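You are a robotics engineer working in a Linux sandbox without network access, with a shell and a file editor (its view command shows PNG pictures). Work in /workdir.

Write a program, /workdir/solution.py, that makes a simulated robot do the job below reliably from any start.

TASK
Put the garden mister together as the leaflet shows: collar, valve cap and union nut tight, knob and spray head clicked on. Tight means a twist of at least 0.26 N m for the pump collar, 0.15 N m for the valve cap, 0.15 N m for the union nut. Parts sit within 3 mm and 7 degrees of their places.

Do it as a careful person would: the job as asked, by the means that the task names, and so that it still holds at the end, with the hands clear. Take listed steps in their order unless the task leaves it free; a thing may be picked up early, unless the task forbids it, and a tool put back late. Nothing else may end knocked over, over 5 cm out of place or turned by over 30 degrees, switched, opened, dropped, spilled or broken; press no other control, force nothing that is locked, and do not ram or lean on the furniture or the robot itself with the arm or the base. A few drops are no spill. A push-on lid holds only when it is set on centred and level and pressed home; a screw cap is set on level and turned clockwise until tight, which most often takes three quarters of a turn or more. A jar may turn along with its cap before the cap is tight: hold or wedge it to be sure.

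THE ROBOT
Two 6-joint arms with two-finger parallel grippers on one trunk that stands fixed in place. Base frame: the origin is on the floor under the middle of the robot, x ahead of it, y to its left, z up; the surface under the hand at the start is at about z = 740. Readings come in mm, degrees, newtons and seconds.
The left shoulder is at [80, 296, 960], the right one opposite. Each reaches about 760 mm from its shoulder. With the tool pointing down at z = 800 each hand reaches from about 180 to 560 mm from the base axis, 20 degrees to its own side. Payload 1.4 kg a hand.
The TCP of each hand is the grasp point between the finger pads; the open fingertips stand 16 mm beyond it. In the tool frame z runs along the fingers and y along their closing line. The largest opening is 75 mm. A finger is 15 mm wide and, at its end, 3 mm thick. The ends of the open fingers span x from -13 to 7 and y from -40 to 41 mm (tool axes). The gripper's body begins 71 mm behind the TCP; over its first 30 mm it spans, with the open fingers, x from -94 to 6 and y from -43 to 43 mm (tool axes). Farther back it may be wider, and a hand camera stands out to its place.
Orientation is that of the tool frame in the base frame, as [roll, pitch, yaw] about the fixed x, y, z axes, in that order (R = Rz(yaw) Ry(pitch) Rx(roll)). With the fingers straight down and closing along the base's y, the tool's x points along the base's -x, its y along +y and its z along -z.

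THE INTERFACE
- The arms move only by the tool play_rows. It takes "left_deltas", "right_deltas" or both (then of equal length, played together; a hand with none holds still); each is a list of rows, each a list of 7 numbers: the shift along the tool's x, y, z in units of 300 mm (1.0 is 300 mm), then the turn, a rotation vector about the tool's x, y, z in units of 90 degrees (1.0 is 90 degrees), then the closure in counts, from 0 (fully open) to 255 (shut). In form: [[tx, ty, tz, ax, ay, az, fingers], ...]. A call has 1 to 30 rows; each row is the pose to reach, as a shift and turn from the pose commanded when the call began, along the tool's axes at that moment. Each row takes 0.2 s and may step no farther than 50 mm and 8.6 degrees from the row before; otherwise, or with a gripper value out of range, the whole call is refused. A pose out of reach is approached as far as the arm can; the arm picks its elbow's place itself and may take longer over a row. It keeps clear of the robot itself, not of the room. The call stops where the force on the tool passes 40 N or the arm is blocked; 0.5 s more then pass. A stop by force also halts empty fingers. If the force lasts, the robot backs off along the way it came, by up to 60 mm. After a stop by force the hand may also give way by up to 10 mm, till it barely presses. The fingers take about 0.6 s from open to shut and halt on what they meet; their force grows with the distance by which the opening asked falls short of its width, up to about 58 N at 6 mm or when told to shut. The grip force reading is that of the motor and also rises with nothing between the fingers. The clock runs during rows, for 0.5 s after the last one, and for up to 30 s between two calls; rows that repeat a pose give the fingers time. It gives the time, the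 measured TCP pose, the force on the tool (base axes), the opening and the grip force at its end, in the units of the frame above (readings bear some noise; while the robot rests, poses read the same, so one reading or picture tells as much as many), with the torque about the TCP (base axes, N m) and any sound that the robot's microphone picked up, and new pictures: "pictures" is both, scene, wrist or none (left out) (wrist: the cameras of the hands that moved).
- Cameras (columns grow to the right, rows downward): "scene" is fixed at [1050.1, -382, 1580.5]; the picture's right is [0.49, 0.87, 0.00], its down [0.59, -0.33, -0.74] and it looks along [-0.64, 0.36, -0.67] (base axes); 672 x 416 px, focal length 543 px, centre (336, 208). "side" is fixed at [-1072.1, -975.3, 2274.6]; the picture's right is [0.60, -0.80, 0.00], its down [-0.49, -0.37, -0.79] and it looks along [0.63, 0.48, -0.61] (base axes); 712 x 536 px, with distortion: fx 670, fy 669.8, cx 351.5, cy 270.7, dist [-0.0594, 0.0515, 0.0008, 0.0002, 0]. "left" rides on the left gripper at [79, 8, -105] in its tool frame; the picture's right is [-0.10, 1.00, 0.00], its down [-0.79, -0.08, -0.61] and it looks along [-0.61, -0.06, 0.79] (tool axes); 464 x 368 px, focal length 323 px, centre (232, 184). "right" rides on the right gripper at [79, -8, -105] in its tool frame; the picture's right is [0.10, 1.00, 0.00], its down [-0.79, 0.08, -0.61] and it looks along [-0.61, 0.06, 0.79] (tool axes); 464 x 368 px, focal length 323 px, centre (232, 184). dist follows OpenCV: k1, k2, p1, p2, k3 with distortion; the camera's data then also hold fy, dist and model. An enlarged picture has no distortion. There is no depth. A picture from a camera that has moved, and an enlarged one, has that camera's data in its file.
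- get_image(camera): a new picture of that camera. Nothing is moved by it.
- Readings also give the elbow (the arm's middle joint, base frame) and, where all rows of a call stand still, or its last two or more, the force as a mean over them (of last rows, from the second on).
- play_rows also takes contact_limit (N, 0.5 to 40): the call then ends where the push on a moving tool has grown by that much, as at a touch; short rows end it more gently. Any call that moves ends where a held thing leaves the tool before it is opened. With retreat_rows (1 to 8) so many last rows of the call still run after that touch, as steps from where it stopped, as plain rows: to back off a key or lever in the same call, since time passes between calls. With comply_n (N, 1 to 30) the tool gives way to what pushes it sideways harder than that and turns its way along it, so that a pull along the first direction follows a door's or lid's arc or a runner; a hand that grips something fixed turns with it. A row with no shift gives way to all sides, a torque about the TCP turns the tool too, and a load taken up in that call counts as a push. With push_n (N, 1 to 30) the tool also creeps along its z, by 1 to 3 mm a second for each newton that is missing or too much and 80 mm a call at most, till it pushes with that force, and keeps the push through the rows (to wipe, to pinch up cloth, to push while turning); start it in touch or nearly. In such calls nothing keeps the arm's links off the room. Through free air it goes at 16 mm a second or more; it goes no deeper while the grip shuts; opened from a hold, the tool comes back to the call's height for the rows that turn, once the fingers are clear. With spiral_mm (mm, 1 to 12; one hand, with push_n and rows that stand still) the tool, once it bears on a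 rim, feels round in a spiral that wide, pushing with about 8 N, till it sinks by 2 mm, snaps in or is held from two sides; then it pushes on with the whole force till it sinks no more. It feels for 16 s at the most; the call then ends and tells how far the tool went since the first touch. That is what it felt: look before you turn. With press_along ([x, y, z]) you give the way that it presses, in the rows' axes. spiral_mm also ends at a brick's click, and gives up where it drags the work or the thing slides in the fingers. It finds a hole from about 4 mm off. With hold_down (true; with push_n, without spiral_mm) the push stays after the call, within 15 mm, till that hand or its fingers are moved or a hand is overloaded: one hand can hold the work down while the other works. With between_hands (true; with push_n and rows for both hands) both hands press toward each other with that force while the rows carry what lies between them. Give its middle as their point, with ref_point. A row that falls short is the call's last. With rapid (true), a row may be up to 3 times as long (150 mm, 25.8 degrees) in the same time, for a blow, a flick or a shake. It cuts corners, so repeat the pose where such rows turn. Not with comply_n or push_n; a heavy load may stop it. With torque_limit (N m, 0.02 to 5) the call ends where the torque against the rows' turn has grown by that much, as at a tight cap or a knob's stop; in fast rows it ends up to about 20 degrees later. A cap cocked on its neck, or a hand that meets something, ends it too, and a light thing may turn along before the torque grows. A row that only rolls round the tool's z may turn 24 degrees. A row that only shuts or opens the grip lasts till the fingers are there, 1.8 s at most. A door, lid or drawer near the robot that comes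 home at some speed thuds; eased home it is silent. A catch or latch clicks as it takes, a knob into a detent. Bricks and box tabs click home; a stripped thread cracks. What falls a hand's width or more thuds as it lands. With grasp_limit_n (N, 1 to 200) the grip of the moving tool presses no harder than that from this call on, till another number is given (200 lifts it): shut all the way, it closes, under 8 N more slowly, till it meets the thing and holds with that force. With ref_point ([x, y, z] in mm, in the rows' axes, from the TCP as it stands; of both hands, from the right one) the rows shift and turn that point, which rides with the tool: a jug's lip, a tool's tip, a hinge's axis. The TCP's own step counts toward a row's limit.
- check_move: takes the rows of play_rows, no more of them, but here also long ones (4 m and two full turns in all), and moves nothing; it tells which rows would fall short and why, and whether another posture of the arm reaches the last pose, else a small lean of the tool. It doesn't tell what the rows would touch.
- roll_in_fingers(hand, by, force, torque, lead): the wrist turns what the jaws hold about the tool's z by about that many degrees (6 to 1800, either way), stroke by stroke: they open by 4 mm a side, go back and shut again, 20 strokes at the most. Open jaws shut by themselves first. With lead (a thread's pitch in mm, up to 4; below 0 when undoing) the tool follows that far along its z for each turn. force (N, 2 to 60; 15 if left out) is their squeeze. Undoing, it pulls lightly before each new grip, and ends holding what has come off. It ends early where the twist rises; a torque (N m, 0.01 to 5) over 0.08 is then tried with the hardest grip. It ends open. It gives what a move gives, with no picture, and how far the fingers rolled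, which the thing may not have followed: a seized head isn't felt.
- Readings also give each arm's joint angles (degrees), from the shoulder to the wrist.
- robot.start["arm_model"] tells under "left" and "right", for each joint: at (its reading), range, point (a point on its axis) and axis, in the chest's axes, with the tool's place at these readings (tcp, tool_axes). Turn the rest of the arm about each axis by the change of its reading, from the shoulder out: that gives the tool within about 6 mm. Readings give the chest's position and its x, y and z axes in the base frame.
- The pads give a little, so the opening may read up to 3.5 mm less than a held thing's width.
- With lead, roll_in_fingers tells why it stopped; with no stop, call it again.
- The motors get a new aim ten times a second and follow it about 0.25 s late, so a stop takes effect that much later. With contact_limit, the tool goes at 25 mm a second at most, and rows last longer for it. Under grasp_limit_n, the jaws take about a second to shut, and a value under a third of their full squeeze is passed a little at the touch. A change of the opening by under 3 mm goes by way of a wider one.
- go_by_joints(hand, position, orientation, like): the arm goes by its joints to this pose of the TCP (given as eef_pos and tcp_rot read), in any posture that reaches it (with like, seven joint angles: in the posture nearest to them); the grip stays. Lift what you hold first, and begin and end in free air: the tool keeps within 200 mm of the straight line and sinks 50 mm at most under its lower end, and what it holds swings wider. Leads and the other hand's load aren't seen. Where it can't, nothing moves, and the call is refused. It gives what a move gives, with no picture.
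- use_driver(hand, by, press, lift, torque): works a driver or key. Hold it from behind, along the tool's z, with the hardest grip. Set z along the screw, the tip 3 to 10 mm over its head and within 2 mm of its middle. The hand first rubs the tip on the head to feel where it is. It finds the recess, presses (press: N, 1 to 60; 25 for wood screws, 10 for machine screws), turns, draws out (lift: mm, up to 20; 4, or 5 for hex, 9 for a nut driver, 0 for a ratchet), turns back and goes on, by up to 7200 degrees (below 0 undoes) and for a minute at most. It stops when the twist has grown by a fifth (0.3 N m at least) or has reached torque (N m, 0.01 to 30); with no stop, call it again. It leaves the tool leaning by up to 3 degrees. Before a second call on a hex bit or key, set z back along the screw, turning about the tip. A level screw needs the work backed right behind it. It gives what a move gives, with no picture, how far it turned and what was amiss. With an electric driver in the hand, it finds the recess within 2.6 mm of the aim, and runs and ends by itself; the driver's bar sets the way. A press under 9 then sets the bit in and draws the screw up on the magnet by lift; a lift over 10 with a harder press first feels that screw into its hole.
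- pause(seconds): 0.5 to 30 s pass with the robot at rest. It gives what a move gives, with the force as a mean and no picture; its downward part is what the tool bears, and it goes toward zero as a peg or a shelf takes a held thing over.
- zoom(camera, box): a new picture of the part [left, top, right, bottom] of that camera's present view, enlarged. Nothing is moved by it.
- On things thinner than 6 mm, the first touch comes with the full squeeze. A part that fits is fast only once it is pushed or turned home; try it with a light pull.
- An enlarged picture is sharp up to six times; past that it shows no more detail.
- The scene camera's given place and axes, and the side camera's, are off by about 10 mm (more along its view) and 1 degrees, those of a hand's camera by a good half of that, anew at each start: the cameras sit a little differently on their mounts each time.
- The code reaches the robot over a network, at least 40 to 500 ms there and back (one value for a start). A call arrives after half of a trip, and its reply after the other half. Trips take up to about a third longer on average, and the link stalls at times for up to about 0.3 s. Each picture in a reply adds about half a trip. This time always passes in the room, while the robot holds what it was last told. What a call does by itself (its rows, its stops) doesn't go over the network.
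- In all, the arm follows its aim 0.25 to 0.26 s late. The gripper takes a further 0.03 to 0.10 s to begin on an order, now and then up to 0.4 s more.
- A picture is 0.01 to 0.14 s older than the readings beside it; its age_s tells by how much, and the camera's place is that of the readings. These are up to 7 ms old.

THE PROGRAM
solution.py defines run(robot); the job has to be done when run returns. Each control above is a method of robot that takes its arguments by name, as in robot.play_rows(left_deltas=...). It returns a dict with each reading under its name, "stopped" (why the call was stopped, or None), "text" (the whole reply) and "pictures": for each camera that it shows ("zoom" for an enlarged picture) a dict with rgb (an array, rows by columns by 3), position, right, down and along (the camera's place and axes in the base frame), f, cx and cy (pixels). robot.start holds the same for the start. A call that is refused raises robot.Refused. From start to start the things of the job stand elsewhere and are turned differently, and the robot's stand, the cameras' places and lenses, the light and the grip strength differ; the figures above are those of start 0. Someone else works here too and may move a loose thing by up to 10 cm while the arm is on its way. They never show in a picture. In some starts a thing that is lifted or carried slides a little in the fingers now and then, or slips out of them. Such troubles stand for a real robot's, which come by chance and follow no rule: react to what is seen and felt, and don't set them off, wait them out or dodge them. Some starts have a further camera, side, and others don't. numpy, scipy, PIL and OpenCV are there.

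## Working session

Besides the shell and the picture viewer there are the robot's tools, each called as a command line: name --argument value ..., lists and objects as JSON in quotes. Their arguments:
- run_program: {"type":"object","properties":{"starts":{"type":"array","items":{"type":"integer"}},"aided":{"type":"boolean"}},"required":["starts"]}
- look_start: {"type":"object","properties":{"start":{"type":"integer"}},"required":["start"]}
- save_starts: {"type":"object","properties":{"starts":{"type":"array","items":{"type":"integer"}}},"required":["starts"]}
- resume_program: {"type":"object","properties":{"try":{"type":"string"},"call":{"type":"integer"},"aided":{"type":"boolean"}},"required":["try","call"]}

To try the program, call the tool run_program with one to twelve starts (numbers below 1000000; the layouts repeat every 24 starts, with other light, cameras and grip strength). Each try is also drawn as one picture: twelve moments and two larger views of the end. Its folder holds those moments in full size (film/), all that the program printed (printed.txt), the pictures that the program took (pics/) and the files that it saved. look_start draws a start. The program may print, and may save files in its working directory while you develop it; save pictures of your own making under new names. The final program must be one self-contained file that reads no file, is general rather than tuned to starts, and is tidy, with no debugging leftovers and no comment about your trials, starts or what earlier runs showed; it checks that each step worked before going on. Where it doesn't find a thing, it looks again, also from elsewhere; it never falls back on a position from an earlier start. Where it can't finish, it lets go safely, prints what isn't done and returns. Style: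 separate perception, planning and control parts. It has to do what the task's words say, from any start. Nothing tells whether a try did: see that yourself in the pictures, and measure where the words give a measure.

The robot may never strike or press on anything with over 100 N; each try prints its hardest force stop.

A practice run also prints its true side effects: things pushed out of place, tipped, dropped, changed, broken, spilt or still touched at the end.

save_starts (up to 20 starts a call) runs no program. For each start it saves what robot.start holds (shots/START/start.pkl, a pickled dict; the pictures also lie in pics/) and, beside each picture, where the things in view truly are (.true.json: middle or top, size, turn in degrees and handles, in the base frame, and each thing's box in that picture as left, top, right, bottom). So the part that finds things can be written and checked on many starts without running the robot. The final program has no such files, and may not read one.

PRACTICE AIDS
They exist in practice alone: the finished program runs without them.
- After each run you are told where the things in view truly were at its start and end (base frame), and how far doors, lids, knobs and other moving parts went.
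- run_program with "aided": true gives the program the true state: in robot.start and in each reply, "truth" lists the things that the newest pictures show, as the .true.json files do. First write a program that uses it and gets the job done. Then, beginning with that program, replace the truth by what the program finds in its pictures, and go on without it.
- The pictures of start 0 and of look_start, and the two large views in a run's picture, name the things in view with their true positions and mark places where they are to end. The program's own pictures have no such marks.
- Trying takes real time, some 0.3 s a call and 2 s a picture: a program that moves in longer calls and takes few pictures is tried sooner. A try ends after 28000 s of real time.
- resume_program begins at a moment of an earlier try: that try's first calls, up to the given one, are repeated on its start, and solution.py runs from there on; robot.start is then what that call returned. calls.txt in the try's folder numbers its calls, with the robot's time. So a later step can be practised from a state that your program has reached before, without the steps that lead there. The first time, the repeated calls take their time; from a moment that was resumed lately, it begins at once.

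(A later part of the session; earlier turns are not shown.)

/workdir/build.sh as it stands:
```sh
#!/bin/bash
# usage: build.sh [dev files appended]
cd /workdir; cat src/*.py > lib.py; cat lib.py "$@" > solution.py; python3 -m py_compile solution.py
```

```bash
cd /workdir; cat src/k_control.py src/l_look.py src/m_skills.py
```

```text
# ======================================================================================
# Control: the link to the robot
# ======================================================================================


def read_pose(reply, hand):
    return pose(reply[f"{hand}_eef_pos"], Rotation.from_euler("xyz", reply[f"{hand}_tcp_rot"], degrees=True).as_matrix())


def eased(count):
    """Fractions of a way that start and end gently."""
    t = np.arange(1, count + 1) / count
    return 0.5 * t + 0.5 * t * t * (3 - 2 * t)


class Link:
    """Moves the arms in true poses and hands back pictures as views.

    `aims` are the joint angles at which the arms would come to rest in free air, and `pushes` the forces that the
    commands add to them by way of the joints' softness.
    """

    def __init__(self, robot, arms):
        self.robot, self.arms, self.reply = robot, arms, robot.start
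        self.closure = dict.fromkeys(HANDS, 0.0)
        self.first_pictures = {hand: self.reply["pictures"][hand] for hand in HANDS}
        self.given_mount = {h: invert(read_pose(self.reply, h)) @ camera_pose(self.first_pictures[h]) for h in HANDS}
        self.aims = {hand: self.joints(hand) for hand in HANDS}
        self.pushes = {hand: np.zeros(3) for hand in HANDS}

    def joints(self, hand):
        return inverse(hand, read_pose(self.reply, hand))

    def tool(self, hand):
        return self.arms[hand].tool(self.joints(hand))

    def aim(self, hand):
        return self.arms[hand].tool(self.aims[hand])

    def opening(self, hand):
        return self.reply[f"{hand}_width"]

    def force(self, hand):
        return np.array(self.reply[f"{hand}_force"])

    def twist(self, hand, centre):
        """The torque with which the hand turns something clockwise about the vertical through a point."""
        return self.reply[f"{hand}_wrist_torque"][2] + np.cross(self.tool(hand)[:3, 3] - centre, self.force(hand))[2] / 1000

    def play(self, paths, new_pushes=None, **options):
        """Plays joint paths of equal length and goes over to new pushes on the way; both are given by hand.

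        Returns whether they ran to their end.
        """
        tracks = {}
        for hand, path in paths.items():
            pushes = np.linspace(self.pushes[hand], (new_pushes or self.pushes).get(hand), max(len(path), 2))
            tracks[hand] = np.hstack([np.vstack([self.aims[hand], path]), np.vstack([pushes, pushes[-1]])[:len(path) + 1]])
        while True:
            commands = {hand: forward(hand, bent(hand, track[:, :6], track[:, 6:])) for hand, track in tracks.items()}
            steps = np.concatenate([twist_between(poses[:-1], poses[1:]) for poses in commands.values()])
            if (np.linalg.norm(steps.reshape(-1, 2, 3), axis=-1) < [45, 8 * DEG]).all():
                break
            tracks = {hand: np.insert(t, range(1, len(t)), (t[:-1] + t[1:]) / 2, 0) for hand, t in tracks.items()}
        for first in range(0, len(steps) // len(paths), 30):
            rows = {}
            for hand, poses in commands.items():
                moves = invert(poses[first]) @ poses[first + 1:first + 31]
                rows[f"{hand}_deltas"] = np.column_stack([moves[:, :3, 3] / 300, rotation_vector(moves[:, :3, :3]) / (90 * DEG),
                                                          np.full(len(moves), self.closure[hand])]).tolist()
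            self.reply = self.robot.play_rows(**rows, pictures="none", **options)
            cut_short = self.reply["stopped"] or "out of reach" in self.reply["text"]
            for hand, track in tracks.items():
                self.aims[hand], self.pushes[hand] = (self.joints(hand), np.zeros(3)) if cut_short else np.split(
                    track[:first + 31][-1], [6])
            if cut_short:
                return False
        return True

    def relax(self, hand):
        """Takes the arm to be at rest where it is."""
        self.aims[hand], self.pushes[hand] = self.joints(hand), np.zeros(3)

    def stay(self, hand, rows=2, push=None, **options):
        return self.play({hand: np.tile(self.aims[hand], (rows, 1))}, None if push is None else {hand: push}, **options)

    def push_for(self, hand, force):
        """The push that should make a tool in touch bear straight down with that force, going by what it feels now."""
        return self.pushes[hand] + 0.5 * (self.force(hand) - force * UP)

    def press(self, hand, force):
        """Bears straight down on what the tool touches; a force of zero lets up. Returns whether the tool found a hold."""
        for push in range(5):
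            if not self.stay(hand, 3 if push else 5, push=self.push_for(hand, force) if push else -force * UP):
                return False
            if distance(self.tool(hand), self.aim(hand))[0] > 12:
                self.stay(hand, 5, push=np.zeros(3))
                return False
            if not force or np.linalg.norm(self.force(hand) - force * UP) < 3:
                break
        return True

    def swing(self, routes, **options):
        """Goes by the joints through the stops of each hand's route."""
        paths = {}
        for hand, stops in routes.items():
            stops = np.array([self.aims[hand], *stops])
            fine = np.concatenate([np.linspace(a, b, 20) for a, b in zip(stops[:-1], stops[1:])])
            poses = forward(hand, fine)
            steps = twist_between(poses[:-1], poses[1:])
            effort = np.maximum(np.linalg.norm(steps[:, :3], axis=1) / 30, np.linalg.norm(steps[:, 3:], axis=1) / (5.5 * DEG))
            paths[hand] = fine, np.append(0, np.cumsum(np.maximum(effort, abs(np.diff(fine, axis=0)).max(1) / (6 * DEG))))
        fractions = np.append(eased(int(max(effort[-1] for _, effort in paths.values())) + 2), 1)
        return self.play({hand: np.column_stack([np.interp(fractions * effort[-1], effort, column) for column in fine.T])
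                          for hand, (fine, effort) in paths.items()}, **options)

    def slide(self, hand, goal, step=15.0, **options):
        """Goes to a pose in a straight line, by about `step` mm a row."""
        shift, turn = distance(self.aim(hand), goal)
        count = int(max(shift / step, turn / (4 * DEG))) + 1
        return self.play({hand: self.arms[hand].joints(blend(self.aim(hand), goal, np.append(eased(count), 1)))}, **options)

    def circle(self, hand, centre, angle, sink=0.0, new_pushes=None, **options):
        """Turns the tool about the vertical through a point. A hand that only gets a new push holds still."""
        start, fractions = self.aim(hand), np.append(eased(int(abs(angle) / (6 * DEG)) + 1), 1)
        poses = np.array([shifted(turned(start, t * angle * UP, centre), -t * sink * UP) for t in fractions])
        paths = {h: np.tile(self.aims[h], (len(poses), 1)) for h in new_pushes or ()}
        return self.play({**paths, hand: self.arms[hand].joints(poses)}, new_pushes, **options)

    def settle(self, hand, goal, tolerance=0.9):
        """Takes up what the soft joints fall short of a pose."""
        for _ in range(3):
            shift, turn = distance(self.tool(hand), goal)
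            if shift + 60 * turn < tolerance:
                break
            self.aims[hand] = self.joints(hand)
            self.slide(hand, goal)

    def set_opening(self, hand, opening):
        """The opening for the rows that follow."""
        self.closure[hand] = float(255 * (1 - np.clip(opening / FULL_OPENING, 0, 1)))

    def wanted_opening(self, hand):
        return FULL_OPENING * (1 - self.closure[hand] / 255)

    def grip(self, hand, opening, **options):
        self.set_opening(hand, opening)
        self.stay(hand, **options)
        return self.opening(hand)

    def as_view(self, hand, picture):
        arm = self.arms[hand]
        joints = inverse(hand, camera_pose(picture) @ invert(self.given_mount[hand]))
        hands = [hand_body(h, self.opening(h), arm.tool(joints) if h == hand else self.tool(h)) for h in HANDS]
        return View(picture, hand, joints, arm.tool(joints) @ arm.mount, hands)

    def view(self, hand):
        return self.as_view(hand, self.robot.get_image(camera=hand)["pictures"][hand])

    def closeup(self, hand, points, margin):
        """An enlarged view of some points and `margin` mm around them, or None if they are out of sight."""
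        lens = self.first_pictures[hand]
        local = apply(invert(self.tool(hand) @ self.arms[hand].mount), points)
        pixels = [lens["cx"], lens["cy"]] + lens["f"] * local[:, :2] / np.maximum(local[:, 2:], 1)
        pad = margin * lens["f"] / max(local[:, 2].min(), 50)
        low, high = np.maximum(pixels.min(0) - pad, 0), np.minimum(pixels.max(0) + pad, PICTURE_SIZE)
        if (high - low < 8).any():
            return None
        size = PICTURE_SIZE * np.clip(((high - low) / PICTURE_SIZE).max(), 1 / 5.9, 0.99)
        corner = np.clip((low + high - size) / 2, 0, PICTURE_SIZE - size)
        reply = self.robot.zoom(camera=hand, box=np.append(corner, corner + size).tolist())
        return self.as_view(hand, reply["pictures"]["zoom"])


# ======================================================================================
# Control: moving about and looking for things
# ======================================================================================

# Stances (azimuth, reach, height, turn) from which the two hand cameras cover the table between them.
SURVEY = ((30, 200, 960, -30), (30, 260, 1000, -55), (15, 380, 960, -30), (0, 440, 1000, -30), (0, 320, 960, -55),
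          (0, 380, 960, 80), (15, 440, 1000, 0))
FURTHER_VIEWS = ((-15, 440, 960, -55), (45, 320, 1000, -80), (0, 200, 1000, 30), (0, 440, 1000, 0), (-30, 330, 1000, -20),
                 (0, 210, 950, -60), (35, 330, 960, 20))


class Mover:
    """Takes the arms from place to place along planned routes."""

    def __init__(self, link, scene):
        self.link, self.scene = link, scene
        self.loads = dict.fromkeys(HANDS)

    def cloud(self, hand, joints=None):
        return arm_cloud(self.scene.arms[hand], self.link.joints(hand) if joints is None else joints, self.link.opening(hand))

    def room(self, hand, without=()):
        return Room(self.scene, without, self.cloud(other(hand)))

    def travel(self, hand, goal):
        """Goes to joint angles; the other arm makes way if it has to."""
        if abs(goal - self.link.joints(hand)).max() < 0.7 * DEG:
            return
        load = self.loads[hand] and load_corners(*self.loads[hand])
        solids = Solids(hand, max(self.link.opening(hand), self.link.wanted_opening(hand)), load)
        if not (self.loads[other(hand)] or self.link.pushes[other(hand)].any()) and np.any(goal != parked(hand)):
            way = np.linspace(self.link.joints(hand), goal, 8)
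            if (self.room(hand).clearance(solids, way) < Room(self.scene).clearance(solids, way)).any():
                self.park(other(hand))
        if not self.link.swing({hand: plan_route(self.room(hand), solids, self.link.joints(hand), goal)}):
            raise Trouble(f"the {hand} arm was stopped on its way")
        self.link.aims[hand] = self.link.joints(hand)

    def park(self, hand):
        self.travel(hand, parked(hand))

    def let_go(self, hand, opening):
        if self.link.pushes[hand].any():
            self.link.press(hand, 0)
        self.link.grip(hand, opening)
        self.loads[hand] = None

    def withdraw(self, hand):
        self.link.slide(hand, backed(self.link.aim(hand)))


class Observer:
    """Looks for the parts and keeps the scene up to date."""

    def __init__(self, link, scene, mover):
        self.link, self.scene, self.mover = link, scene, mover

    def survey(self):
        link, scene, finders = self.link, self.scene, []
        for place in SURVEY:
            if not link.swing({hand: [scene.arms[hand].joints(stance(hand, *place))] for hand in HANDS}):
                raise Trouble("an arm was stopped while looking around")
            for hand in HANDS:
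                picture = link.view(hand).picture
                if place is SURVEY[0]:
                    views = [View(p, hand, None, link.given_mount[hand]) for p in (picture, link.first_pictures[hand])]
                    scene.arms[hand].mount = fit_mount(views, link.opening(hand))
                    link.set_opening(hand, 3)
                finders.append(Finder(link.as_view(hand, picture)))
        hints = [hint for finder in finders for hint in hints_in(finder, KINDS)]
        calibrate(scene, finders, hints)
        missing = self.confirm(unexplained(hints, Body([(LEAFLET, pose())], scene.leaflet)), KINDS)
        for kind in missing:
            scene.forget(kind)
        scene.solve()
        self.search(missing)
        if TUBE in scene.standing:
            scene.socket_tray = min(scene.trays, key=lambda T: distance(T, scene.standing[TUBE].pose)[0])

    def inspect(self, hand, kind, T, prior):
        """A good sighting of a part near T in an enlarged picture, or None."""
        points = kind.cloud[kind.cloud[:, 2] > TANK_TOP + 1] if kind is TANK else kind.cloud
        view = self.link.closeup(hand, apply(T, points), 4 + 2 * np.sqrt(prior[0, 0]))
        screens = [k.body(U) for k, U in self.scene.poses().items() if k is not kind and (k is TANK or k in self.scene.fitted)]
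        seen = view and sight(view, Body(self.scene.mister().pieces, T) if kind is TANK and self.scene.fitted else kind.body(T),
                              prior, [] if kind is TANK else screens)
        return seen if convincing(seen, kind) else None

    def follow_tank(self, hand):
        """Finds the mister, ever farther from its last place. Returns its pose as this hand's camera has it, or None."""
        close = spread(4, 0.4 * DEG, 1.5, 3 * DEG)
        for prior in (close, spread(8, 0.4 * DEG, 1.5, 10 * DEG), spread(35, 0.4 * DEG, 1.5, 5 * DEG)):
            seen = self.inspect(hand, TANK, self.scene.tank, prior)
            T = seen and fuse(self.scene.tank, prior, [seen])[0]
            if seen and prior is not close:
                seen = self.inspect(hand, TANK, T, close)
                T = seen and fuse(T, close, [seen])[0]
            if seen:
                self.scene.place(TANK, pose([*apply(T, 135 * UP)[:2], TABLE_Z], T[:3, :3]))
                return T
        return None

    def find_on_mister(self, hand, step, above_seat):
        """The pose on the tank of a part that should be about so far above its seat, or None if it does not show there."""
        tank = self.follow_tank(hand)
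        if tank is None:
            return None
        kind, T, prior = step.kind, tank @ step.place(above_seat), spread(0.9, 0.7 * DEG, 3, 6 * DEG if step.kind.marks else 1e-3)
        rest = Body(self.scene.mister(without=kind).pieces, tank)
        points = apply(T, kind.cloud)
        view = self.link.closeup(hand, points[points[:, 2] > TABLE_Z + TANK_TOP + 10], 8)
        seen = view and sight(view, kind.body(T), prior, [rest])
        return invert(tank) @ fuse(T, prior, [seen])[0] if seen and seen.quality > 0.4 * kind.clarity else None

    def confirm(self, hints, kinds):
        """Takes a close look at the likeliest hints and places the parts that bear it. Returns the other kinds."""
        scene, tries = self.scene, dict.fromkeys(kinds, 0)
        for kind, T in scene.poses().items():
            hints = hints if kind in kinds else left_open(hints, kind, T)
        while hints := [hint for hint in hints if tries.get(hint.kind, 9) < 4 and hint.score > 0.33]:
            hint = likeliest(hints, 15)
            kind, hand = hint.kind, hint.view.hand
            self.mover.travel(hand, hint.view.joints)
            prior = picture_prior(hint.view, kind, hint.pose, 1 * DEG)
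            sightings = [self.inspect(hand, kind, hint.pose @ pose(rot=about(2, turn)), prior)
                         for turn in ((0, np.pi) if kind is TANK else (0,))]
            seen = max(filter(None, sightings), key=lambda s: s.quality, default=None)
            hints.remove(hint)
            tries[kind] += 1
            if seen and seen.share > 0.55:
                shift, turn = distance(scene.standing[kind].pose, seen.pose) if kind in scene.standing else (np.inf, 0)
                if shift > 20 or kind.marks and turn > 20 * DEG:
                    scene.forget(kind)
                    scene.place(kind, seen.pose)
                scene.note(kind, seen)
                hints = left_open(hints, kind, scene.standing[kind].pose)
                del tries[kind]
        return list(tries)

    def search_from_here(self, hand, kinds):
        hints = hints_in(Finder(self.link.view(hand)), kinds)
        missing = self.confirm(unexplained(hints, Body([(LEAFLET, pose())], self.scene.leaflet)), kinds)
        self.scene.solve()
        return missing

    def search(self, kinds, near=None):
        """Looks for parts from one stance after another, first from those that face a place where they may be."""
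        arms = self.scene.arms
        stances = [(hand, arms[hand].joints(stance(hand, *place))) for place in FURTHER_VIEWS + SURVEY for hand in HANDS]
        if near is not None:
            def off_view(hand, joints):
                local = apply(invert(self.scene.camera(hand, joints)), near)
                return np.linalg.norm(unit(local) - [0, -0.3, 0.95]) + np.linalg.norm(local) / 600
            stances.sort(key=lambda s: off_view(*s))
        for hand, joints in stances:
            if kinds and not self.mover.loads[hand]:
                self.link.set_opening(hand, 3)
                self.mover.travel(hand, joints)
                kinds = self.search_from_here(hand, kinds)
        return kinds


# ======================================================================================
# Control: taking a part and fitting it
# ======================================================================================

NUDGES = [np.zeros(3)] * 2 + list(1.1 * heading(np.arange(6) * 2 * np.pi / 3 + np.arange(6) // 3 * np.pi / 3))


class Fitter:
    def __init__(self, observer):
        self.observer, self.link, self.scene, self.mover = observer, observer.link, observer.scene, observer.mover

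    def pick(self, step, grasp):
        """Takes a standing part. Returns the pose in which it stood."""
        link, scene, kind, hand = self.link, self.scene, step.kind, grasp.hand
        T = scene.standing[kind].pose
        T[2, 3] = scene.floor(T[:3, 3])
        link.set_opening(hand, grasp.opening)
        self.mover.travel(hand, scene.arms[hand].joints(backed(grasp_poses(T[:3, 3], step.low, grasp.pick_yaw, grasp.tilt, grasp.aside))))
        prior = spread(3.5, 0.5 * DEG, 1.2, 4 * DEG if kind.marks else 1e-3)
        seen = self.observer.inspect(hand, kind, T, prior)
        if not seen:
            del scene.standing[kind]
            self.observer.search(self.observer.search_from_here(hand, [kind]), T[:3, 3])
            raise Trouble(f"the {kind.name} is not where it was")
        scene.note(kind, seen)
        T = fuse(T, prior, [seen])[0]
        foot = apply(T, step.low * UP) - step.low * UP
        T = pose(foot, about(2, bearing(T[:3, 0])))
        tool = grasp_poses(foot, step.low, grasp.pick_yaw, grasp.tilt, grasp.aside)
        link.slide(hand, backed(tool, 12))
        link.slide(hand, tool, step=6)
        link.settle(hand, tool)
        width = link.grip(hand, 0, grasp_limit_n=step.squeeze)
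        if not step.width - 5 < width < step.width + 3:
            raise Trouble(f"the fingers did not close on the {kind.name}")
        grip = invert(link.tool(hand)) @ T
        grip[1, 3] += grasp.aside - apply(grip, step.low * UP)[1]
        self.mover.loads[hand] = kind, grip
        del scene.standing[kind]
        link.slide(hand, shifted(link.tool(hand), (45 if kind is TUBE else 30) * UP), step=10)
        scene.solve()
        return T

    def watch(self, helper, step, hand, tool_poses):
        """Brings the free hand's camera to where it sees the held part meet the mister."""
        scene, (kind, grip) = self.scene, self.mover.loads[hand]
        spot = apply(scene.tank, [step.port, 0, step.gates[0]])
        mouth = apply(scene.tank, scene.top_ring(step.port, step.gates[0] + 1))
        held = kind.body(tool_poses[0] @ grip)
        foot = apply(held.pose, kind.cloud[kind.cloud[:, 2] < 12][::3])
        other_arm = np.concatenate([self.mover.cloud(hand, q) for q in scene.arms[hand].joints(np.array(tool_poses))])
        screens = [scene.mister(), held, hand_body(hand, step.width, tool_poses[0])]
        eye = (tool_poses[0] @ scene.arms[hand].mount)[:3, 3]
        joints = plan_viewpoint(Room(scene, (), other_arm), helper, spot, [mouth, foot], screens, eye)
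        if joints is not None:
            self.link.set_opening(helper, 3)
            self.mover.travel(helper, joints)
        return joints is not None

    def look_at_fit(self, alignment, step, hands, label):
        link, scene, kind = self.link, self.scene, step.kind
        found = []
        for hand in hands:
            tool = link.tool(alignment.hand)
            if label == "wide":
                points = np.concatenate([apply(scene.tank, TANK.cloud[TANK.cloud[:, 2] > TANK_TOP + 1]),
                                         apply(alignment.part(tool), kind.cloud)])
            else:
                ring = alignment.spot + (label - 5 - alignment.spot[2]) * UP + max(kind.radius, 12) * heading(np.arange(8) * np.pi / 4)
                points = np.concatenate([ring, ring - 16 * UP, apply(alignment.part(tool), kind.cloud[kind.cloud[:, 2] < 28])])
            view = link.closeup(hand, apply(alignment.seen_by(hand), points), 6)
            found.append(alignment.take_in(label, view, scene.mister(), tool) if view else [False, False])
        return np.array(found)

    def align(self, alignment, step, hands, goal):
        """Brings the held part to a pose on the mister, as both cameras see it."""
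        link, hand = self.link, alignment.hand
        for _ in range(4):
            tool = alignment.tool_for(goal)
            link.slide(hand, tool, step=8)
            link.settle(hand, tool)
            self.look_at_fit(alignment, step, hands, goal[2, 3])
            shift, turn = distance(alignment.part(link.tool(hand)), goal)
            if shift < 1.2 and turn < 1.5 * DEG:
                break
        link.settle(hand, alignment.tool_for(goal), 0.7)

    def sink(self, alignment, height):
        """Lowers the held part's foot to a height. Returns by how much it falls short."""
        link, hand = self.link, alignment.hand

        def excess():
            return alignment.part(link.tool(hand))[2, 3] - TABLE_Z - height

        link.slide(hand, shifted(link.aim(hand), -excess() * UP), step=3 if excess() < 20 else 5, contact_limit=9)
        return excess() + 0.3 * max(link.force(hand)[2] - 1.5, 0)

    def insert(self, step, hand, rot):
        """Lowers the held part into its place. Returns how it lies to the mister."""
        link, scene, (kind, grip) = self.link, self.scene, self.mover.loads[hand]
        top = stack_top(scene, step)

        def above(height):
            return pose(apply(scene.tank, [step.port, 0, height]), rot)

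        tools = [above(height) @ invert(grip) for height in (step.gates[0] + 8, top + 25, step.seat)]
        self.mover.travel(hand, scene.arms[hand].joints(tools[1]))
        hands = [hand, other(hand)] if self.watch(other(hand), step, hand, tools + [backed(tools[2])]) else [hand]
        alignment = Alignment(hand, above(step.gates[0])[:3, 3], kind, grip)
        if not self.look_at_fit(alignment, step, hands, "wide").any(0).all():
            raise Trouble(f"the {kind.name} and the tank do not show as expected")
        if top > step.gates[0] + 1:
            link.slide(hand, alignment.tool_for(above(top + 8)), step=8)
        end = step.seat + step.rest
        for gate in step.gates:
            for nudge in NUDGES:
                self.align(alignment, step, hands, shifted(above(gate + 5), nudge))
                if self.sink(alignment, max(gate - 5, end - 1)) < 3:
                    break
                link.slide(hand, alignment.tool_for(above(gate + 6)), step=5)
            else:
                raise Trouble(f"the {kind.name} does not go in")
        self.mover.loads[hand] = kind, alignment.grip
        if step.gates[-1] - 5 > end - 1:
            self.sink(alignment, end - 1)
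        return alignment

    def click(self, step, hand):
        """Presses the held part home, ever harder."""
        for force in (8, 14, 20, 26, 32):
            self.link.press(hand, force)
            if "click" in self.link.reply["text"]:
                return True
        return False
```

```bash
cd /workdir; cat src/n_screw.py src/p_job.py dev/h.py dev/x1.py tmp/t22.py tmp/t11.py tmp/s.sh tmp/ck.py
```

```text
# ======================================================================================
# Control: screwing
# ======================================================================================

SCREWING_SQUEEZE = 45.0
IDLE_TWIST = 0.13  # N m; the joints' friction alone may read as that much


def is_tight(step, twists):
    """Whether the twists felt in a row of small steps show a part to be safely tight."""
    return bool(twists) and (twists[-1] > 2.2 * step.twist or len(twists) > 8 and min(twists[-8:]) > step.twist + 0.08)


class Screwer:
    """One hand pins the tank to the table; the other turns a part down its thread, stroke by stroke."""

    def __init__(self, observer):
        self.observer, self.link, self.scene, self.mover = observer, observer.link, observer.scene, observer.mover

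    def locate_tank(self, hand):
        tank = self.observer.follow_tank(hand)
        if tank is None:
            raise Trouble("the tank does not show where it was")
        return tank

    def pin(self, pinning):
        link, scene, hand = self.link, self.scene, pinning.hand
        link.set_opening(hand, 0)
        self.mover.travel(hand, scene.arms[hand].joints(shifted(pinning.tool(scene.tank), 50 * UP)))
        tool = pinning.tool(self.locate_tank(hand))
        link.slide(hand, shifted(tool, 6 * UP), step=10)
        link.settle(hand, shifted(tool, 6 * UP))
        free = link.force(hand)[2]
        for depth in range(1, 12, 2):
            if not link.slide(hand, shifted(tool, -depth * UP), step=2) or link.force(hand)[2] > free + 2.5:
                break
        link.relax(hand)
        self.keep_pinned(hand)

    def keep_pinned(self, hand):
        """Presses anew if a stop has ended the push."""
        link = self.link
        if distance(link.tool(hand), link.aim(hand))[0] > 12:
            raise Trouble("the hand slid off the tank")
        if link.force(hand)[2] < 0.5 * PINNING_FORCE:
            link.relax(hand)
            if not link.press(hand, PINNING_FORCE):
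                raise Trouble("the hand finds no hold on the tank")

    def turn(self, step, stroke, twists):
        """Turns the gripped part clockwise through a stroke, in small steps once it resists.

        Returns how far it turned, and the twists that were felt since it began to resist.
        """
        link, hand, start = self.link, stroke.hand, self.link.tool(stroke.hand)
        centre = apply(start, PINCH)

        def done():
            return -wrap(bearing(link.tool(hand)[:3, 1]) - bearing(start[:3, 1]))

        link.press(hand, SCREWING_FORCE)
        while (left := stroke.first_yaw - stroke.last_yaw - done()) > 2 * DEG and not is_tight(step, twists):
            angle = min(2.5 * DEG if twists else 45 * DEG, left)
            whole = link.circle(hand, centre, -angle, THREAD_PITCH * angle / (2 * np.pi), 3 * DEG,
                                push=link.push_for(hand, SCREWING_FORCE), torque_limit=2.0 if twists else 0.2)
            twist = link.twist(hand, centre)
            if not whole and not link.reply["stopped"]:
                break
            self.keep_pinned(other(hand))
            if not whole:
                link.press(hand, SCREWING_FORCE)
            if twists or twist > IDLE_TWIST or not whole:
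                twists = twists + [twist]
            if len(twists) > 4 and max(twists[-4:]) < IDLE_TWIST:
                twists = []
        return done(), twists

    def screw(self, step):
        link, scene, kind = self.link, self.scene, step.kind
        stroke = plan_stroke(scene, step)
        if not stroke:
            raise Trouble(f"no hand can turn the {kind.name}")
        hand, opening, total, twists = stroke.hand, min(step.width + 12, FULL_OPENING), 0.0, []

        def tool_at(tank):
            return grasp_poses(apply(tank, scene.fitted[kind][:3, 3]), step.low, stroke.first_yaw, stroke.tilt)

        self.mover.park(hand)
        self.pin(stroke.pinning)
        link.set_opening(hand, opening)
        self.mover.travel(hand, scene.arms[hand].joints(backed(tool_at(scene.tank))))
        while not is_tight(step, twists):
            if total > 6 * 2 * np.pi:
                raise Trouble(f"the {kind.name} does not get tight")
            tool = tool_at(self.locate_tank(hand))
            link.slide(hand, tool, step=10)
            link.settle(hand, tool)
            if not step.width - 5 < link.grip(hand, 0, grasp_limit_n=SCREWING_SQUEEZE) < step.width + 3:
                raise Trouble(f"the fingers did not close on the {kind.name}")
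            self.keep_pinned(other(hand))
            angle, twists = self.turn(step, stroke, twists)
            self.mover.let_go(hand, opening)
            total += angle
            height = scene.fitted[kind][2, 3] - THREAD_PITCH * angle / (2 * np.pi)
            scene.fitted[kind] = step.place(max(height - step.seat, 0))
            if not is_tight(step, twists):
                link.circle(hand, apply(link.aim(hand), PINCH), angle, step=7 * DEG)
        self.mover.withdraw(hand)
        seat = self.observer.find_on_mister(hand, step, 0)
        self.mover.park(hand)
        link.press(other(hand), 0)
        link.slide(other(hand), shifted(link.aim(other(hand)), 50 * UP))
        return total, seat


# ======================================================================================
# The job
# ======================================================================================


class Job:
    def __init__(self, robot):
        self.scene = Scene()
        self.link = Link(robot, self.scene.arms)
        self.mover = Mover(self.link, self.scene)
        self.observer = Observer(self.link, self.scene, self.mover)
        self.fitter, self.screwer = Fitter(self.observer), Screwer(self.observer)

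    def fit(self, step):
        scene, kind = self.scene, step.kind
        grasp = plan_grasp(scene, step)
        if not grasp:
            raise Trouble(f"no hand can take the {kind.name}")
        hand = grasp.hand
        T = self.fitter.pick(step, grasp)
        self.fitter.insert(step, hand, about(2, grasp.place_yaw - grasp.pick_yaw) @ T[:3, :3])
        if step.rest and not step.twist:
            self.fitter.click(step, hand)
        self.mover.let_go(hand, step.width + 9)
        self.mover.withdraw(hand)
        scene.fitted[kind] = step.place(step.rest if step.twist else 0)
        self.observer.find_on_mister(hand, step, step.rest if step.twist else 0)

# ---------------- dev harness ----------------
import pickle, sys, time, os, io, traceback
np.set_printoptions(suppress=True, linewidth=200, precision=1)
G = globals(); LOG = open('log.txt', 'w'); OV = []
def log(*a):
    print(f'[{D.n}]', *a, file=LOG, flush=True)
class D: step = None; n = 0; robot = None; truth = {}; fit = None; pics = 0
class Spy:
    def __init__(s, r): s.r = r; s.start = r.start; s.Refused = r.Refused
    def __getattr__(s, name):
        f = getattr(s.r, name)
        def g(**k):
            D.n += 1; r = f(**k)
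            for t in r.get('truth') or []:
                o = D.truth.get(t['name']); D.truth[t['name']] = t
                if o and 'tray' not in t['name'] and 'centre' in t and np.linalg.norm(np.subtract(o['centre'], t['centre'])) > 5 and not (D.step and t['name'].endswith(D.step.kind.name) and any(D.fit.mover.loads.values())):
                    log('MOVED', t['name'], o['centre'], '->', t['centre'], 'tilt', t.get('tilt'))
            extra = [l for l in r['text'].split('\n') if not any(l.startswith(p) for p in ('left_', 'right_', 'clock', 'chest', 'pics', 'truth'))]
            if name == 'play_rows' and (r['stopped'] or any(w in r['text'] for w in ('reach', 'sound', 'heard', 'body'))): log('  !!', r['stopped'], [l[:150] for l in extra if 'allow a turn' not in l and 'stopped in' not in l])
            return r
        return g
def _names():
    out = {id(k): ('kind', i) for i, k in enumerate(KINDS)}; out.update({id(k): ('step', i) for i, k in enumerate(STEPS)})
    out.update({id(v): ('g', n) for n, v in G.items() if isinstance(v, type) and v.__module__ == Scene.__module__}); return out
class Pk(pickle.Pickler):
    def persistent_id(s, o):
        if o is D.robot: return ('robot', 0)
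        return s.names.get(id(o))
class Up(pickle.Unpickler):
    def persistent_load(s, p): return D.robot if p[0] == 'robot' else KINDS[p[1]] if p[0] == 'kind' else STEPS[p[1]] if p[0] == 'step' else G[p[1]]
def checkpoint(tag, *extra):
    b = io.BytesIO(); p = Pk(b); p.names = _names(); p.dump((D.n, D.fit, extra)); open(f'ck_{tag}.pkl', 'wb').write(b.getvalue()); log('checkpoint', tag)
def restore(path):
    D.n, D.fit, extra = Up(open(path, 'rb')).load(); return extra
def tru(kind):
    t = [t for n, t in D.truth.items() if n.endswith(kind.name)]
    return t and (t[0]['centre'], t[0]['foot_top_z'], t[0]['yaw'], t[0]['tilt'])
def overlay(view, bodies, text):
    im = (255 * (np.clip(view.image, 0, 255) / 255.) ** 0.7).astype(np.uint8)
    for b, scr, col in bodies:
        for u in view.project(visible_outline(view, b, scr, 5)[0]): cv2.circle(im, tuple(int(x) for x in np.round(u)), 1, col, -1)
    im = np.ascontiguousarray(im[::-1, ::-1]); cv2.putText(im, text, (2, 16), 0, .55, (0, 0, 0), 3); cv2.putText(im, text, (2, 16), 0, .55, (255, 255, 0), 1)
    os.makedirs('ov', exist_ok=True); D.pics += 1; cv2.imwrite(f'ov/{D.n:04d}_{D.pics % 10}.jpg', im[..., ::-1])
def _wrap(cls, name):
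    def deco(f):
        old = getattr(cls, name); setattr(cls, name, lambda *a, **k: f(old, *a, **k))
    return deco
_sight = sight; LAST = []
def sight(view, body, prior, screens=()):
    s = _sight(view, body, prior, screens); LAST.append((view, body, screens, s)); del LAST[:-4]; return s
def draw_last(n, text):
    L = LAST[-n:]
    if not L: return
    q = ' '.join(f'{s.quality:.2f}/{s.share:.1f}' if s else 'none' for *_, s in L)
    overlay(L[0][0], [(Body(b.pieces, s.pose if s else b.pose), scr, c) for (v, b, scr, s), c in zip(L, ((0, 255, 0), (255, 0, 255)))], f'{D.n} {text} {q}'); return q
@_wrap(Observer, 'inspect')
def _(old, s, hand, kind, T, prior):
    LAST.clear(); r = old(s, hand, kind, T, prior); log('inspect', hand, kind.name, T[:3, 3], draw_last(1, kind.name), twist_between(T, r.pose)[:3] if r else 'REJECT'); return r
@_wrap(Alignment, 'take_in')
def _(old, s, label, view, mister, tool):
    r = old(s, label, view, mister, tool); k = np.tile([1, 1, 1, 1 / DEG, 1 / DEG, 1 / DEG], 3); x = s.state * k
    log(' align', str(label)[:5], view.hand, draw_last(2, str(label)[:5]), x[:6], x[6:12], x[12:]); return r
def peek(*kinds): D.robot.get_image(camera='scene'); log('truth', *[(k.name, tru(k)) for k in kinds])
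def feel(hand, tag=''):
    r = D.fit.link.reply; log('  feel', tag, 'F', np.array(r[hand + '_force']), 'M', np.round(r[hand + '_wrist_torque'], 2).tolist(), 'w', r[hand + '_width'], 'g', r[hand + '_grasp_force'])
@_wrap(Fitter, 'sink')
def _(old, s, al, height):
    r = old(s, al, height); feel(al.hand, f'sink {height:.0f} short {r:.1f}'); return r
@_wrap(Link, 'twist')
def _(old, s, hand, centre):
    r = old(s, hand, centre); log(f'   twist {r:.2f} yaw {bearing(s.tool(hand)[:3, 1]) / DEG:.0f} F', s.force(hand), s.pushes[hand]); return r
def begin(robot, ck=None):
    D.robot = Spy(robot)
    for t in robot.start.get('truth') or []: D.truth[t['name']] = t
    if ck:
        extra = restore(ck); L = D.fit.link; L.reply = robot.start
        if not hasattr(L, 'pushes'): L.aims = {x: L.joints(x) for x in HANDS}; L.pushes = {x: np.zeros(3) for x in HANDS}
        return extra
    D.fit = Job(D.robot); return ()
def guarded(f):
    def run(robot):
        try: f(robot)
        except Exception: log(traceback.format_exc()); print(traceback.format_exc()[-100:])
    return run
@_wrap(Link, 'grip')
def _(old, s, hand, opening, **k):
    r = old(s, hand, opening, **k)
    if k: log('  grip', hand, r, k, s.reply[hand + '_grasp_force'], s.force(hand))
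    return r
@_wrap(Observer, 'find_on_mister')
def _(old, s, hand, step, up):
    LAST.clear(); r = old(s, hand, step, up); q = draw_last(1, 'seat'); t = tru(step.kind)
    log('SEAT', step.kind.name, q, None if r is None else (r[:3, 3] - step.place()[:3, 3]), 'true', t and t[1][0] - 740 - step.seat, t and t[3], '' if r is None or not step.kind.marks else (round(bearing(r[:3, 0]) / DEG), t[2] - tru(TANK)[2])); return r
@_wrap(Screwer, 'turn')
def _(old, s, step, stroke, c):
    r = old(s, step, stroke, c); log(' turned', round(r[0] / DEG), np.round(r[1], 2).tolist(), 'pin', s.link.force(other(stroke.hand)), tru(step.kind)); return r
@_wrap(Link, 'press')
def _(old, s, hand, force):
    r = old(s, hand, force)
    if force > 6: log('  press', hand, force, r, s.force(hand), s.tool(hand)[:3, 3])
    return r
_pg = plan_grasp
def plan_grasp(scene, step):
    g = _pg(scene, step); log('=====', step.kind.name, g and (g.hand, round(g.tilt / DEG), round(float(g.score), 1))); return g
@guarded
def run(robot):
    begin(robot); f=D.fit; t=time.time()
    f.observer.survey(); checkpoint('survey'); log('missing',[k.name for k in KINDS if k not in f.scene.standing])
    for st in STEPS:
        D.step=st
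        for k in range(3):
            try: f.fit(st); break
            except Trouble as e:
                log('TROUBLE',e,tru(st.kind))
                if 'not where' not in str(e) or st.kind not in f.scene.standing:
                    peek(st.kind,TANK)
                    if 'no hand' in str(e): break
                    print(e); return
        if st.twist and st.kind in f.scene.fitted: log('screwed',f.screwer.screw(st)[0]/DEG)
        checkpoint(st.kind.name.split()[-1])
    for h in HANDS: f.mover.park(h)
    log('END',time.time()-t)
from t11 import *
for s in map(int,sys.argv[1:]):
    scene=truescene(s); out=[]; t=time.time()
    for st in STEPS:
        for leg in range(3):
            t1=time.time(); c=plan_carry(scene,st)
            if not c: out.append(st.kind.name.split()[-1][:4]+':NONE'); break
            tilt=np.arccos(-c.tool[2,2])/DEG; roll=np.arcsin(c.tool[2,1])/DEG
            if c.score<-3.5 or not c.final or leg: out.append(f"{st.kind.name.split()[-1][:4]}:{c.hand[0]}{tilt:.0f}"+(f'r{roll:.0f}' if abs(roll)>1 else '')+f' {c.score:.1f}'+('' if c.final else f'->{c.goal[:2,3].round()} {time.time()-t1:.0f}s'))
            if c.final: break
            scene.place(st.kind,c.goal)
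        del scene.standing[st.kind]; scene.fitted[st.kind]=st.place()
    print(s,f'{time.time()-t:.0f}s',' | '.join(out),flush=True)
import sys; sys.path.insert(0,'/workdir/dev')
from off2 import *
import os
def truescene(s):
    f=f'/workdir/tmp/furn{s}.pkl'
    scene,V,Z,TP=load10(s)
    if not os.path.exists(f):
        F=[Finder(v) for v in V]; calibrate(scene,F,[h for x in F for h in hints_in(x,KINDS)])
        pickle.dump(({h:a.errors for h,a in scene.arms.items()},scene.trays,scene.leaflet,{k.name:m.state for k,m in scene.standing.items()}),open(f,'wb'))
    e,scene.trays,scene.leaflet,st=pickle.load(open(f,'rb'))
    m=np.median([st[k.name][:3]-TP[k][:3,3] for k in KINDS if k.name in st],0)*[1,1,0]
    for h in HANDS: scene.arms[h].errors=e[h]
    for k in KINDS:
        scene.place(k,shifted(TP[k],m))
        if k.name in st and np.linalg.norm(st[k.name][:2]-scene.standing[k].state[:2])<8: scene.standing[k].state[:2]=st[k.name][:2]
        else: print('   off',k.name)
    scene.socket_tray=scene.trays[1]
    return scene
if __name__=='__main__':
  for s in map(int,sys.argv[1:]):
    scene=truescene(s); out=[]; t=time.time()
    for st in STEPS:
        g=plan_grasp(scene,st); out.append(st.kind.name.split()[-1][:4]+':'+(f'{g.hand[0]}{g.tilt/DEG:.0f}/{g.score:.1f}' if g else 'NONE'))
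        del scene.standing[st.kind]; scene.fitted[st.kind]=st.place()
    print(s,f'{time.time()-t:.0f}s',' '.join(out),flush=True)
#!/bin/bash
# usage: s.sh RUNNO pattern [maxlines per start] [width]
for d in /workdir/runs/$1_*; do echo "# $(basename $d)"; grep -E "$2" $d/log.txt | sed 's/np.float64//g; s/garden mister //; s/  */ /g' | cut -c1-${4:-130} | tail -${3:-12}; done | head -c 9000
import sys,os,json,pickle,io,re,glob,time
sys.path.insert(0,'/workdir')
from lib import *
import lib
from PIL import Image
np.set_printoptions(suppress=True,linewidth=200,precision=1)
class Up(pickle.Unpickler):
    def persistent_load(s,p): return None if p[0]=='robot' else KINDS[p[1]] if p[0]=='kind' else STEPS[p[1]] if p[0]=='step' else getattr(lib,p[1])
def load(path): return Up(open(path,'rb')).load()[1]
def pic(d,n,name='zoom'):
    f=glob.glob(f'{d}/pics/{n:03d}_{name}*.png')[0]; j=json.load(open(f[:-3]+'json')); j['rgb']=np.array(Image.open(f).convert('RGB')); return j
```

```bash
cd /workdir; cat src/e_detect.py; cat tmp/a.out tmp/b.out | tail -8; nproc
```

```text
# ======================================================================================
# Perception: finding parts that stand on the table
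# ======================================================================================

WORK_AREA = np.array([[230, -680], [900, 680]])
COLOURS = ("red", "orange", "brass", "green", "white", "black", "steel")


def foot_level(kind):
    """The tank stands on the table, a loose part either there or in a tray."""
    return TABLE_Z if kind is TANK else (TABLE_Z + TRAY_Z) / 2


def ramp(value, zero, one):
    return np.clip((value - zero) / (one - zero), 0, 1)


def colour_maps(view):
    """For each colour, how well each pixel fits it."""
    red, green, blue = np.log(view.image + 8).transpose(2, 0, 1)
    warm, cool = red - green, blue - green
    light = np.maximum(np.maximum(red, green), blue)
    around = cv2.medianBlur(np.uint8(light * 45), 61) / np.float32(45)
    neutral = ramp(abs(warm - 0.05), 0.4, 0.2) * ramp(abs(cool + 0.03), 0.4, 0.22)
    glitter = np.sqrt(cv2.GaussianBlur((light - cv2.GaussianBlur(light, (0, 0), 2)) ** 2, (0, 0), 2))
    return np.stack([
        ramp(warm, 0.35, 0.7) * ramp(cool, -0.7, -0.4),
        ramp(cool, -0.45, -0.8) * ramp(warm, -0.05, 0.1),
        ramp(cool - 0.3 * warm, -0.15, -0.55) * ramp(warm, -0.3, -0.1),
        ramp(warm + 1.5 * cool, -0.25, -0.6) * ramp(warm, -0.15, -0.35),
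        neutral * ramp(light - around, -0.7, -0.2),
        ramp(light - around, -0.05, -0.45) * ramp(abs(warm), 0.55, 0.3) * ramp(abs(cool), 0.55, 0.3),
        ramp(glitter, 0.04, 0.14) * ramp(warm, 0.5, 0.25) * ramp(cool, -0.5, -0.25)])


@lru_cache(maxsize=None)
def template(kind, elevation_deg):
    """Points on the edges, on the faces and around a part's round shape, as seen from +x at that elevation."""
    elevation = elevation_deg * DEG
    eye = kind.centre + 350 * np.array([np.cos(elevation), 0, np.sin(elevation)])
    body = Body([(kind.shape, pose())], pose())
    points, tangents = body.outline(eye, 2)
    keep = np.linspace(0, len(points) - 1, 70).astype(int)
    angles = (np.arange(8) + 0.5) * np.pi / 4
    spots = np.concatenate([r * heading(angles) + z * UP for r, z, _ in kind.colours])
    colours = np.repeat([COLOURS.index(c) for _, _, c in kind.colours], len(angles))
    seen = ~body.blocks(eye, spots)
    aside = unit(np.cross(tangents, eye - points))
    around = np.concatenate([points + side * 6 * aside for side in (-1, 1)])
    for shift in (0, 4, -4):
        around = around[~body.blocks(eye, 2 * (around + shift * unit(around - kind.centre)) - eye)]
    around = around[np.linspace(0, len(around) - 1, 24).astype(int)]
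    return points[keep], tangents[keep], spots[seen], colours[seen], around


class Finder:
    """Scores places on the table by how well a part there would explain a picture's edges and colours."""

    def __init__(self, view):
        self.view, self.colours, self.edges = view, colour_maps(view), view.widened_edge_maps(3)
        self.clutter = self.edges.mean(0, keepdims=True)
        pixels = np.stack(np.meshgrid(*(np.arange(1.0, n, 2) for n in view.size)), -1)
        self.pixels = pixels.reshape(-1, 2)
        coarse = pixels[1::2, 1::2]
        clear = view.shows(view.eye + 260 * view.rays(coarse.reshape(-1, 2))).reshape(coarse.shape[:2])
        self.clear = cv2.resize(np.uint8(clear), tuple(view.size), interpolation=cv2.INTER_NEAREST)

    def mean(self, maps, layers, pixels):
        """Mean of the maps over each row of pixels; what cannot be seen counts for a little less."""
        x, y = np.moveaxis(np.clip(pixels + 0.5, 0, self.view.size - 1).astype(int), -1, 0)
        clear = self.clear[y, x]
        return (maps[layers, y, x] * clear).sum(-1) / np.maximum(clear.sum(-1), 0.8 * clear.shape[-1])

    def score(self, kind, feet):
        view, scores = self.view, np.zeros(len(feet))
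        to_eye = unit(view.eye - feet - kind.centre)
        poses = pose(feet, about(2, bearing(to_eye)))
        elevations = np.rint(np.arcsin(to_eye[:, 2]) / DEG / 8).astype(int) * 8
        for elevation in np.unique(elevations):
            points, tangents, spots, colours, around = template(kind, elevation)
            group = np.flatnonzero(elevations == elevation)
            colour = self.mean(self.colours, colours, view.project(apply(poses[group], spots)))
            group, colour = group[colour > 0.3], colour[colour > 0.3]
            pixels, ahead = (view.project(apply(poses[group], p)) for p in (points, points + tangents))
            edges = self.mean(self.edges, direction_bins(ahead - pixels), pixels)
            pixels = view.project(apply(poses[group], around))
            if kind.colours[0][2] != "white":
                colour -= 0.6 * self.mean(self.colours, colours[0], pixels)
            scores[group] = np.sqrt(np.maximum(colour, 0)) * (edges - 0.5 * self.mean(self.clutter, 0, pixels))
        return scores

    def best_turn(self, kind, foot):
        """The pose and score of a part that is not round, turned so that its extras and marks fit best."""
        view = self.view
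        poses = pose(foot, about(2, np.arange(0, 360, 3) * DEG))
        spots = np.array([m[:3] for m in kind.marks], float)
        colours = np.array([COLOURS.index(m[3]) for m in kind.marks])
        scores = sum(self.mean(self.colours, c, view.project(apply(poses, spots[colours == c])))
                     for c in np.unique(colours)) / 4
        for i in np.flatnonzero(scores > 0.5 * scores.max()):
            points, tangents = Body(kind.extras, poses[i]).outline(view.eye, 5)
            pixels = view.project(points)
            scores[i] += self.mean(self.edges, direction_bins(view.project(points + tangents) - pixels), pixels)
        return poses[scores.argmax()], scores.max()

    def find(self, kind, near=None, within=np.inf, count=3):
        """The best places as (score, pose)."""
        view, foot_z = self.view, foot_level(kind)
        rays = view.rays(self.pixels)
        depth = (foot_z + kind.centre[2] - view.eye[2]) / np.minimum(rays[:, 2], -1e-3)
        feet = view.eye + depth[:, None] * rays - kind.centre
        keep = (depth > 60) & (depth < 650) & ((feet[:, :2] > WORK_AREA[0]) & (feet[:, :2] < WORK_AREA[1])).all(1)
        if near is not None:
            keep &= np.linalg.norm(feet[:, :2] - near[:2], axis=1) < within
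        feet = feet[keep]
        scores, found = self.score(kind, feet), []
        while len(found) < count and scores.max(initial=0) > 0.2:
            score, foot = scores.max(), feet[scores.argmax()]
            T, turn_score = self.best_turn(kind, foot) if kind.marks else (pose(foot), score)
            found.append((np.sqrt(score * turn_score), T))
            scores[np.linalg.norm(feet - foot, axis=1) < 2 * kind.radius] = 0
        return sorted(found, key=lambda f: -f[0])


TRAY_SIZE, TRAY_RIM_Z = np.array([330.0, 260.0]), 753.0
LEAFLET_WIDTH = 420.0
LEAFLET = Block([(x, side * LEAFLET_WIDTH / 2, z) for side in (-1, 1) for x, z in ((0, 0), (185, 236), (185, 0))])


def find_furniture(finders, tank):
    """Poses of the two trays and of the leaflet's lower edge, from where the table's blue is covered."""
    cell = 3.0
    x, y = np.meshgrid(np.arange(100, 1000, cell), np.arange(-780, 780, cell), indexing="ij")
    ground = np.stack([x, y, np.full_like(x, 747)], -1)
    blueness = {hand: np.full(x.shape, np.nan) for hand in HANDS}
    for finder in finders:
        view = finder.view
        pixels = view.project(ground).astype(np.float32)
        seen = (cv2.remap(finder.clear, pixels, None, cv2.INTER_NEAREST) > 0) & (unit(view.eye - ground)[..., 2] > 0.45)
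        colour = np.log(cv2.remap(view.image, pixels, None, cv2.INTER_LINEAR) + 8)
        blueness[view.hand][seen] = np.fmax(blueness[view.hand], colour[..., 2] - colour[..., 0])[seen]
    covered = np.fmin(*(2 * ramp(b - np.nanpercentile(b[(x > 330) & (abs(y) < 560)], 70), -0.15, -0.4) - 1
                        for b in blueness.values()))
    covered = np.nan_to_num(covered).astype(np.float32)

    def best_place(half_size, allowed, open_back=False):
        found = []
        offsets = np.stack(np.meshgrid(*[np.arange(-85, 86) * cell] * 2, indexing="ij"), -1)
        for yaw in np.arange(-16, 17) * DEG:
            local = offsets @ about(2, yaw)[:2, :2]
            outside = (abs(local) - half_size).max(-1)
            kernel = -np.sign(outside) * (abs(outside) < 18) * (local[..., 0] < (0 if open_back else np.inf))
            scores = np.where(allowed, cv2.filter2D(covered, -1, np.float32(kernel), borderType=cv2.BORDER_CONSTANT), -1e9)
            found.append((scores.max(), pose([x.flat[scores.argmax()], y.flat[scores.argmax()], TABLE_Z], about(2, yaw))))
        return max(found, key=lambda f: f[0])[1]

    trays = [best_place(TRAY_SIZE / 2, (side * (y - tank[1]) > 150) & (x < 700)) for side in (1, -1)]
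    leaflet = best_place([50, LEAFLET_WIDTH / 2], (x > tank[0] + 130) & (abs(y - tank[1]) < 200), open_back=True)
    return trays, leaflet @ pose([-50, 0, 0])


                   ~~~~~~~~~~~~~~~~~~~~~~~^^^
  File "/workdir/lib.py", line 1589, in by_way_of_table
    carries = sorted((c for found in self.first_holds(T) for c in self.putting_downs(*found)), key=lambda c: -c.score)
                                     ~~~~~~~~~~~~~~~~^^^
  File "/workdir/lib.py", line 1562, in first_holds
    level = self.holds(T, self.step.low) + self.holds(T, high) * (high > self.step.low + 2)
                                           ~~~~~~~~~~~~~~~~~~~~^~~~~~~~~~~~~~~~~~~~~~~~~~~~
TypeError: can't multiply sequence by non-int of type 'numpy.bool'
2
```

```bash
cd /workdir; sed -i 's/self.holds(T, high) \* (high > self.step.low + 2)/(self.holds(T, high) if high > self.step.low + 2 else [])/' src/i_carry.py; ./build.sh; cd tmp; export OMP_NUM_THREADS=1 OPENBLAS_NUM_THREADS=1; (timeout 560 python3 t22.py 1 0 4 2 3 5 > a.out 2>&1 &) ; timeout 560 python3 t22.py 10 8 11 6 7 9 > b.out 2>&1; sleep 5; cat a.out b.out
```

```text
1 35s coll:l0 -1.5->[400.   0.] 12s | coll:r45 -1.5 | head:NONE
0 58s spri:r0 -3.1->[440. -20.] 12s | spri:l20 -3.0 | head:r0 -1.0->[420.   0.] 19s | head:l25 -0.8
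4 59s head:r0 -1.4->[320.   0.] 37s | head:l35 -1.2
2 24s 
3 34s spri:r0 -3.9->[380. -40.] 11s | spri:l20 -3.1
5 17s 
10 69s head:r0 -1.8->[360. -80.] 31s | head:r40 -1.4 | knob:l60r31 -9.8->[460. 340.] 10s | knob:l25 -0.9
8 66s head:l0 -1.2->[340.  60.] 43s | head:l35 -1.2
11 43s head:r25 -1.8->[320. -20.] 16s | head:l25 -0.9
   off dip tube
6 25s spri:r40 -3.5 | nut:r0 -1.3->[340. -60.] 9s | nut:l35 -1.3
7 25s head:r50 -4.1
9 23s head:r45 -4.2
```

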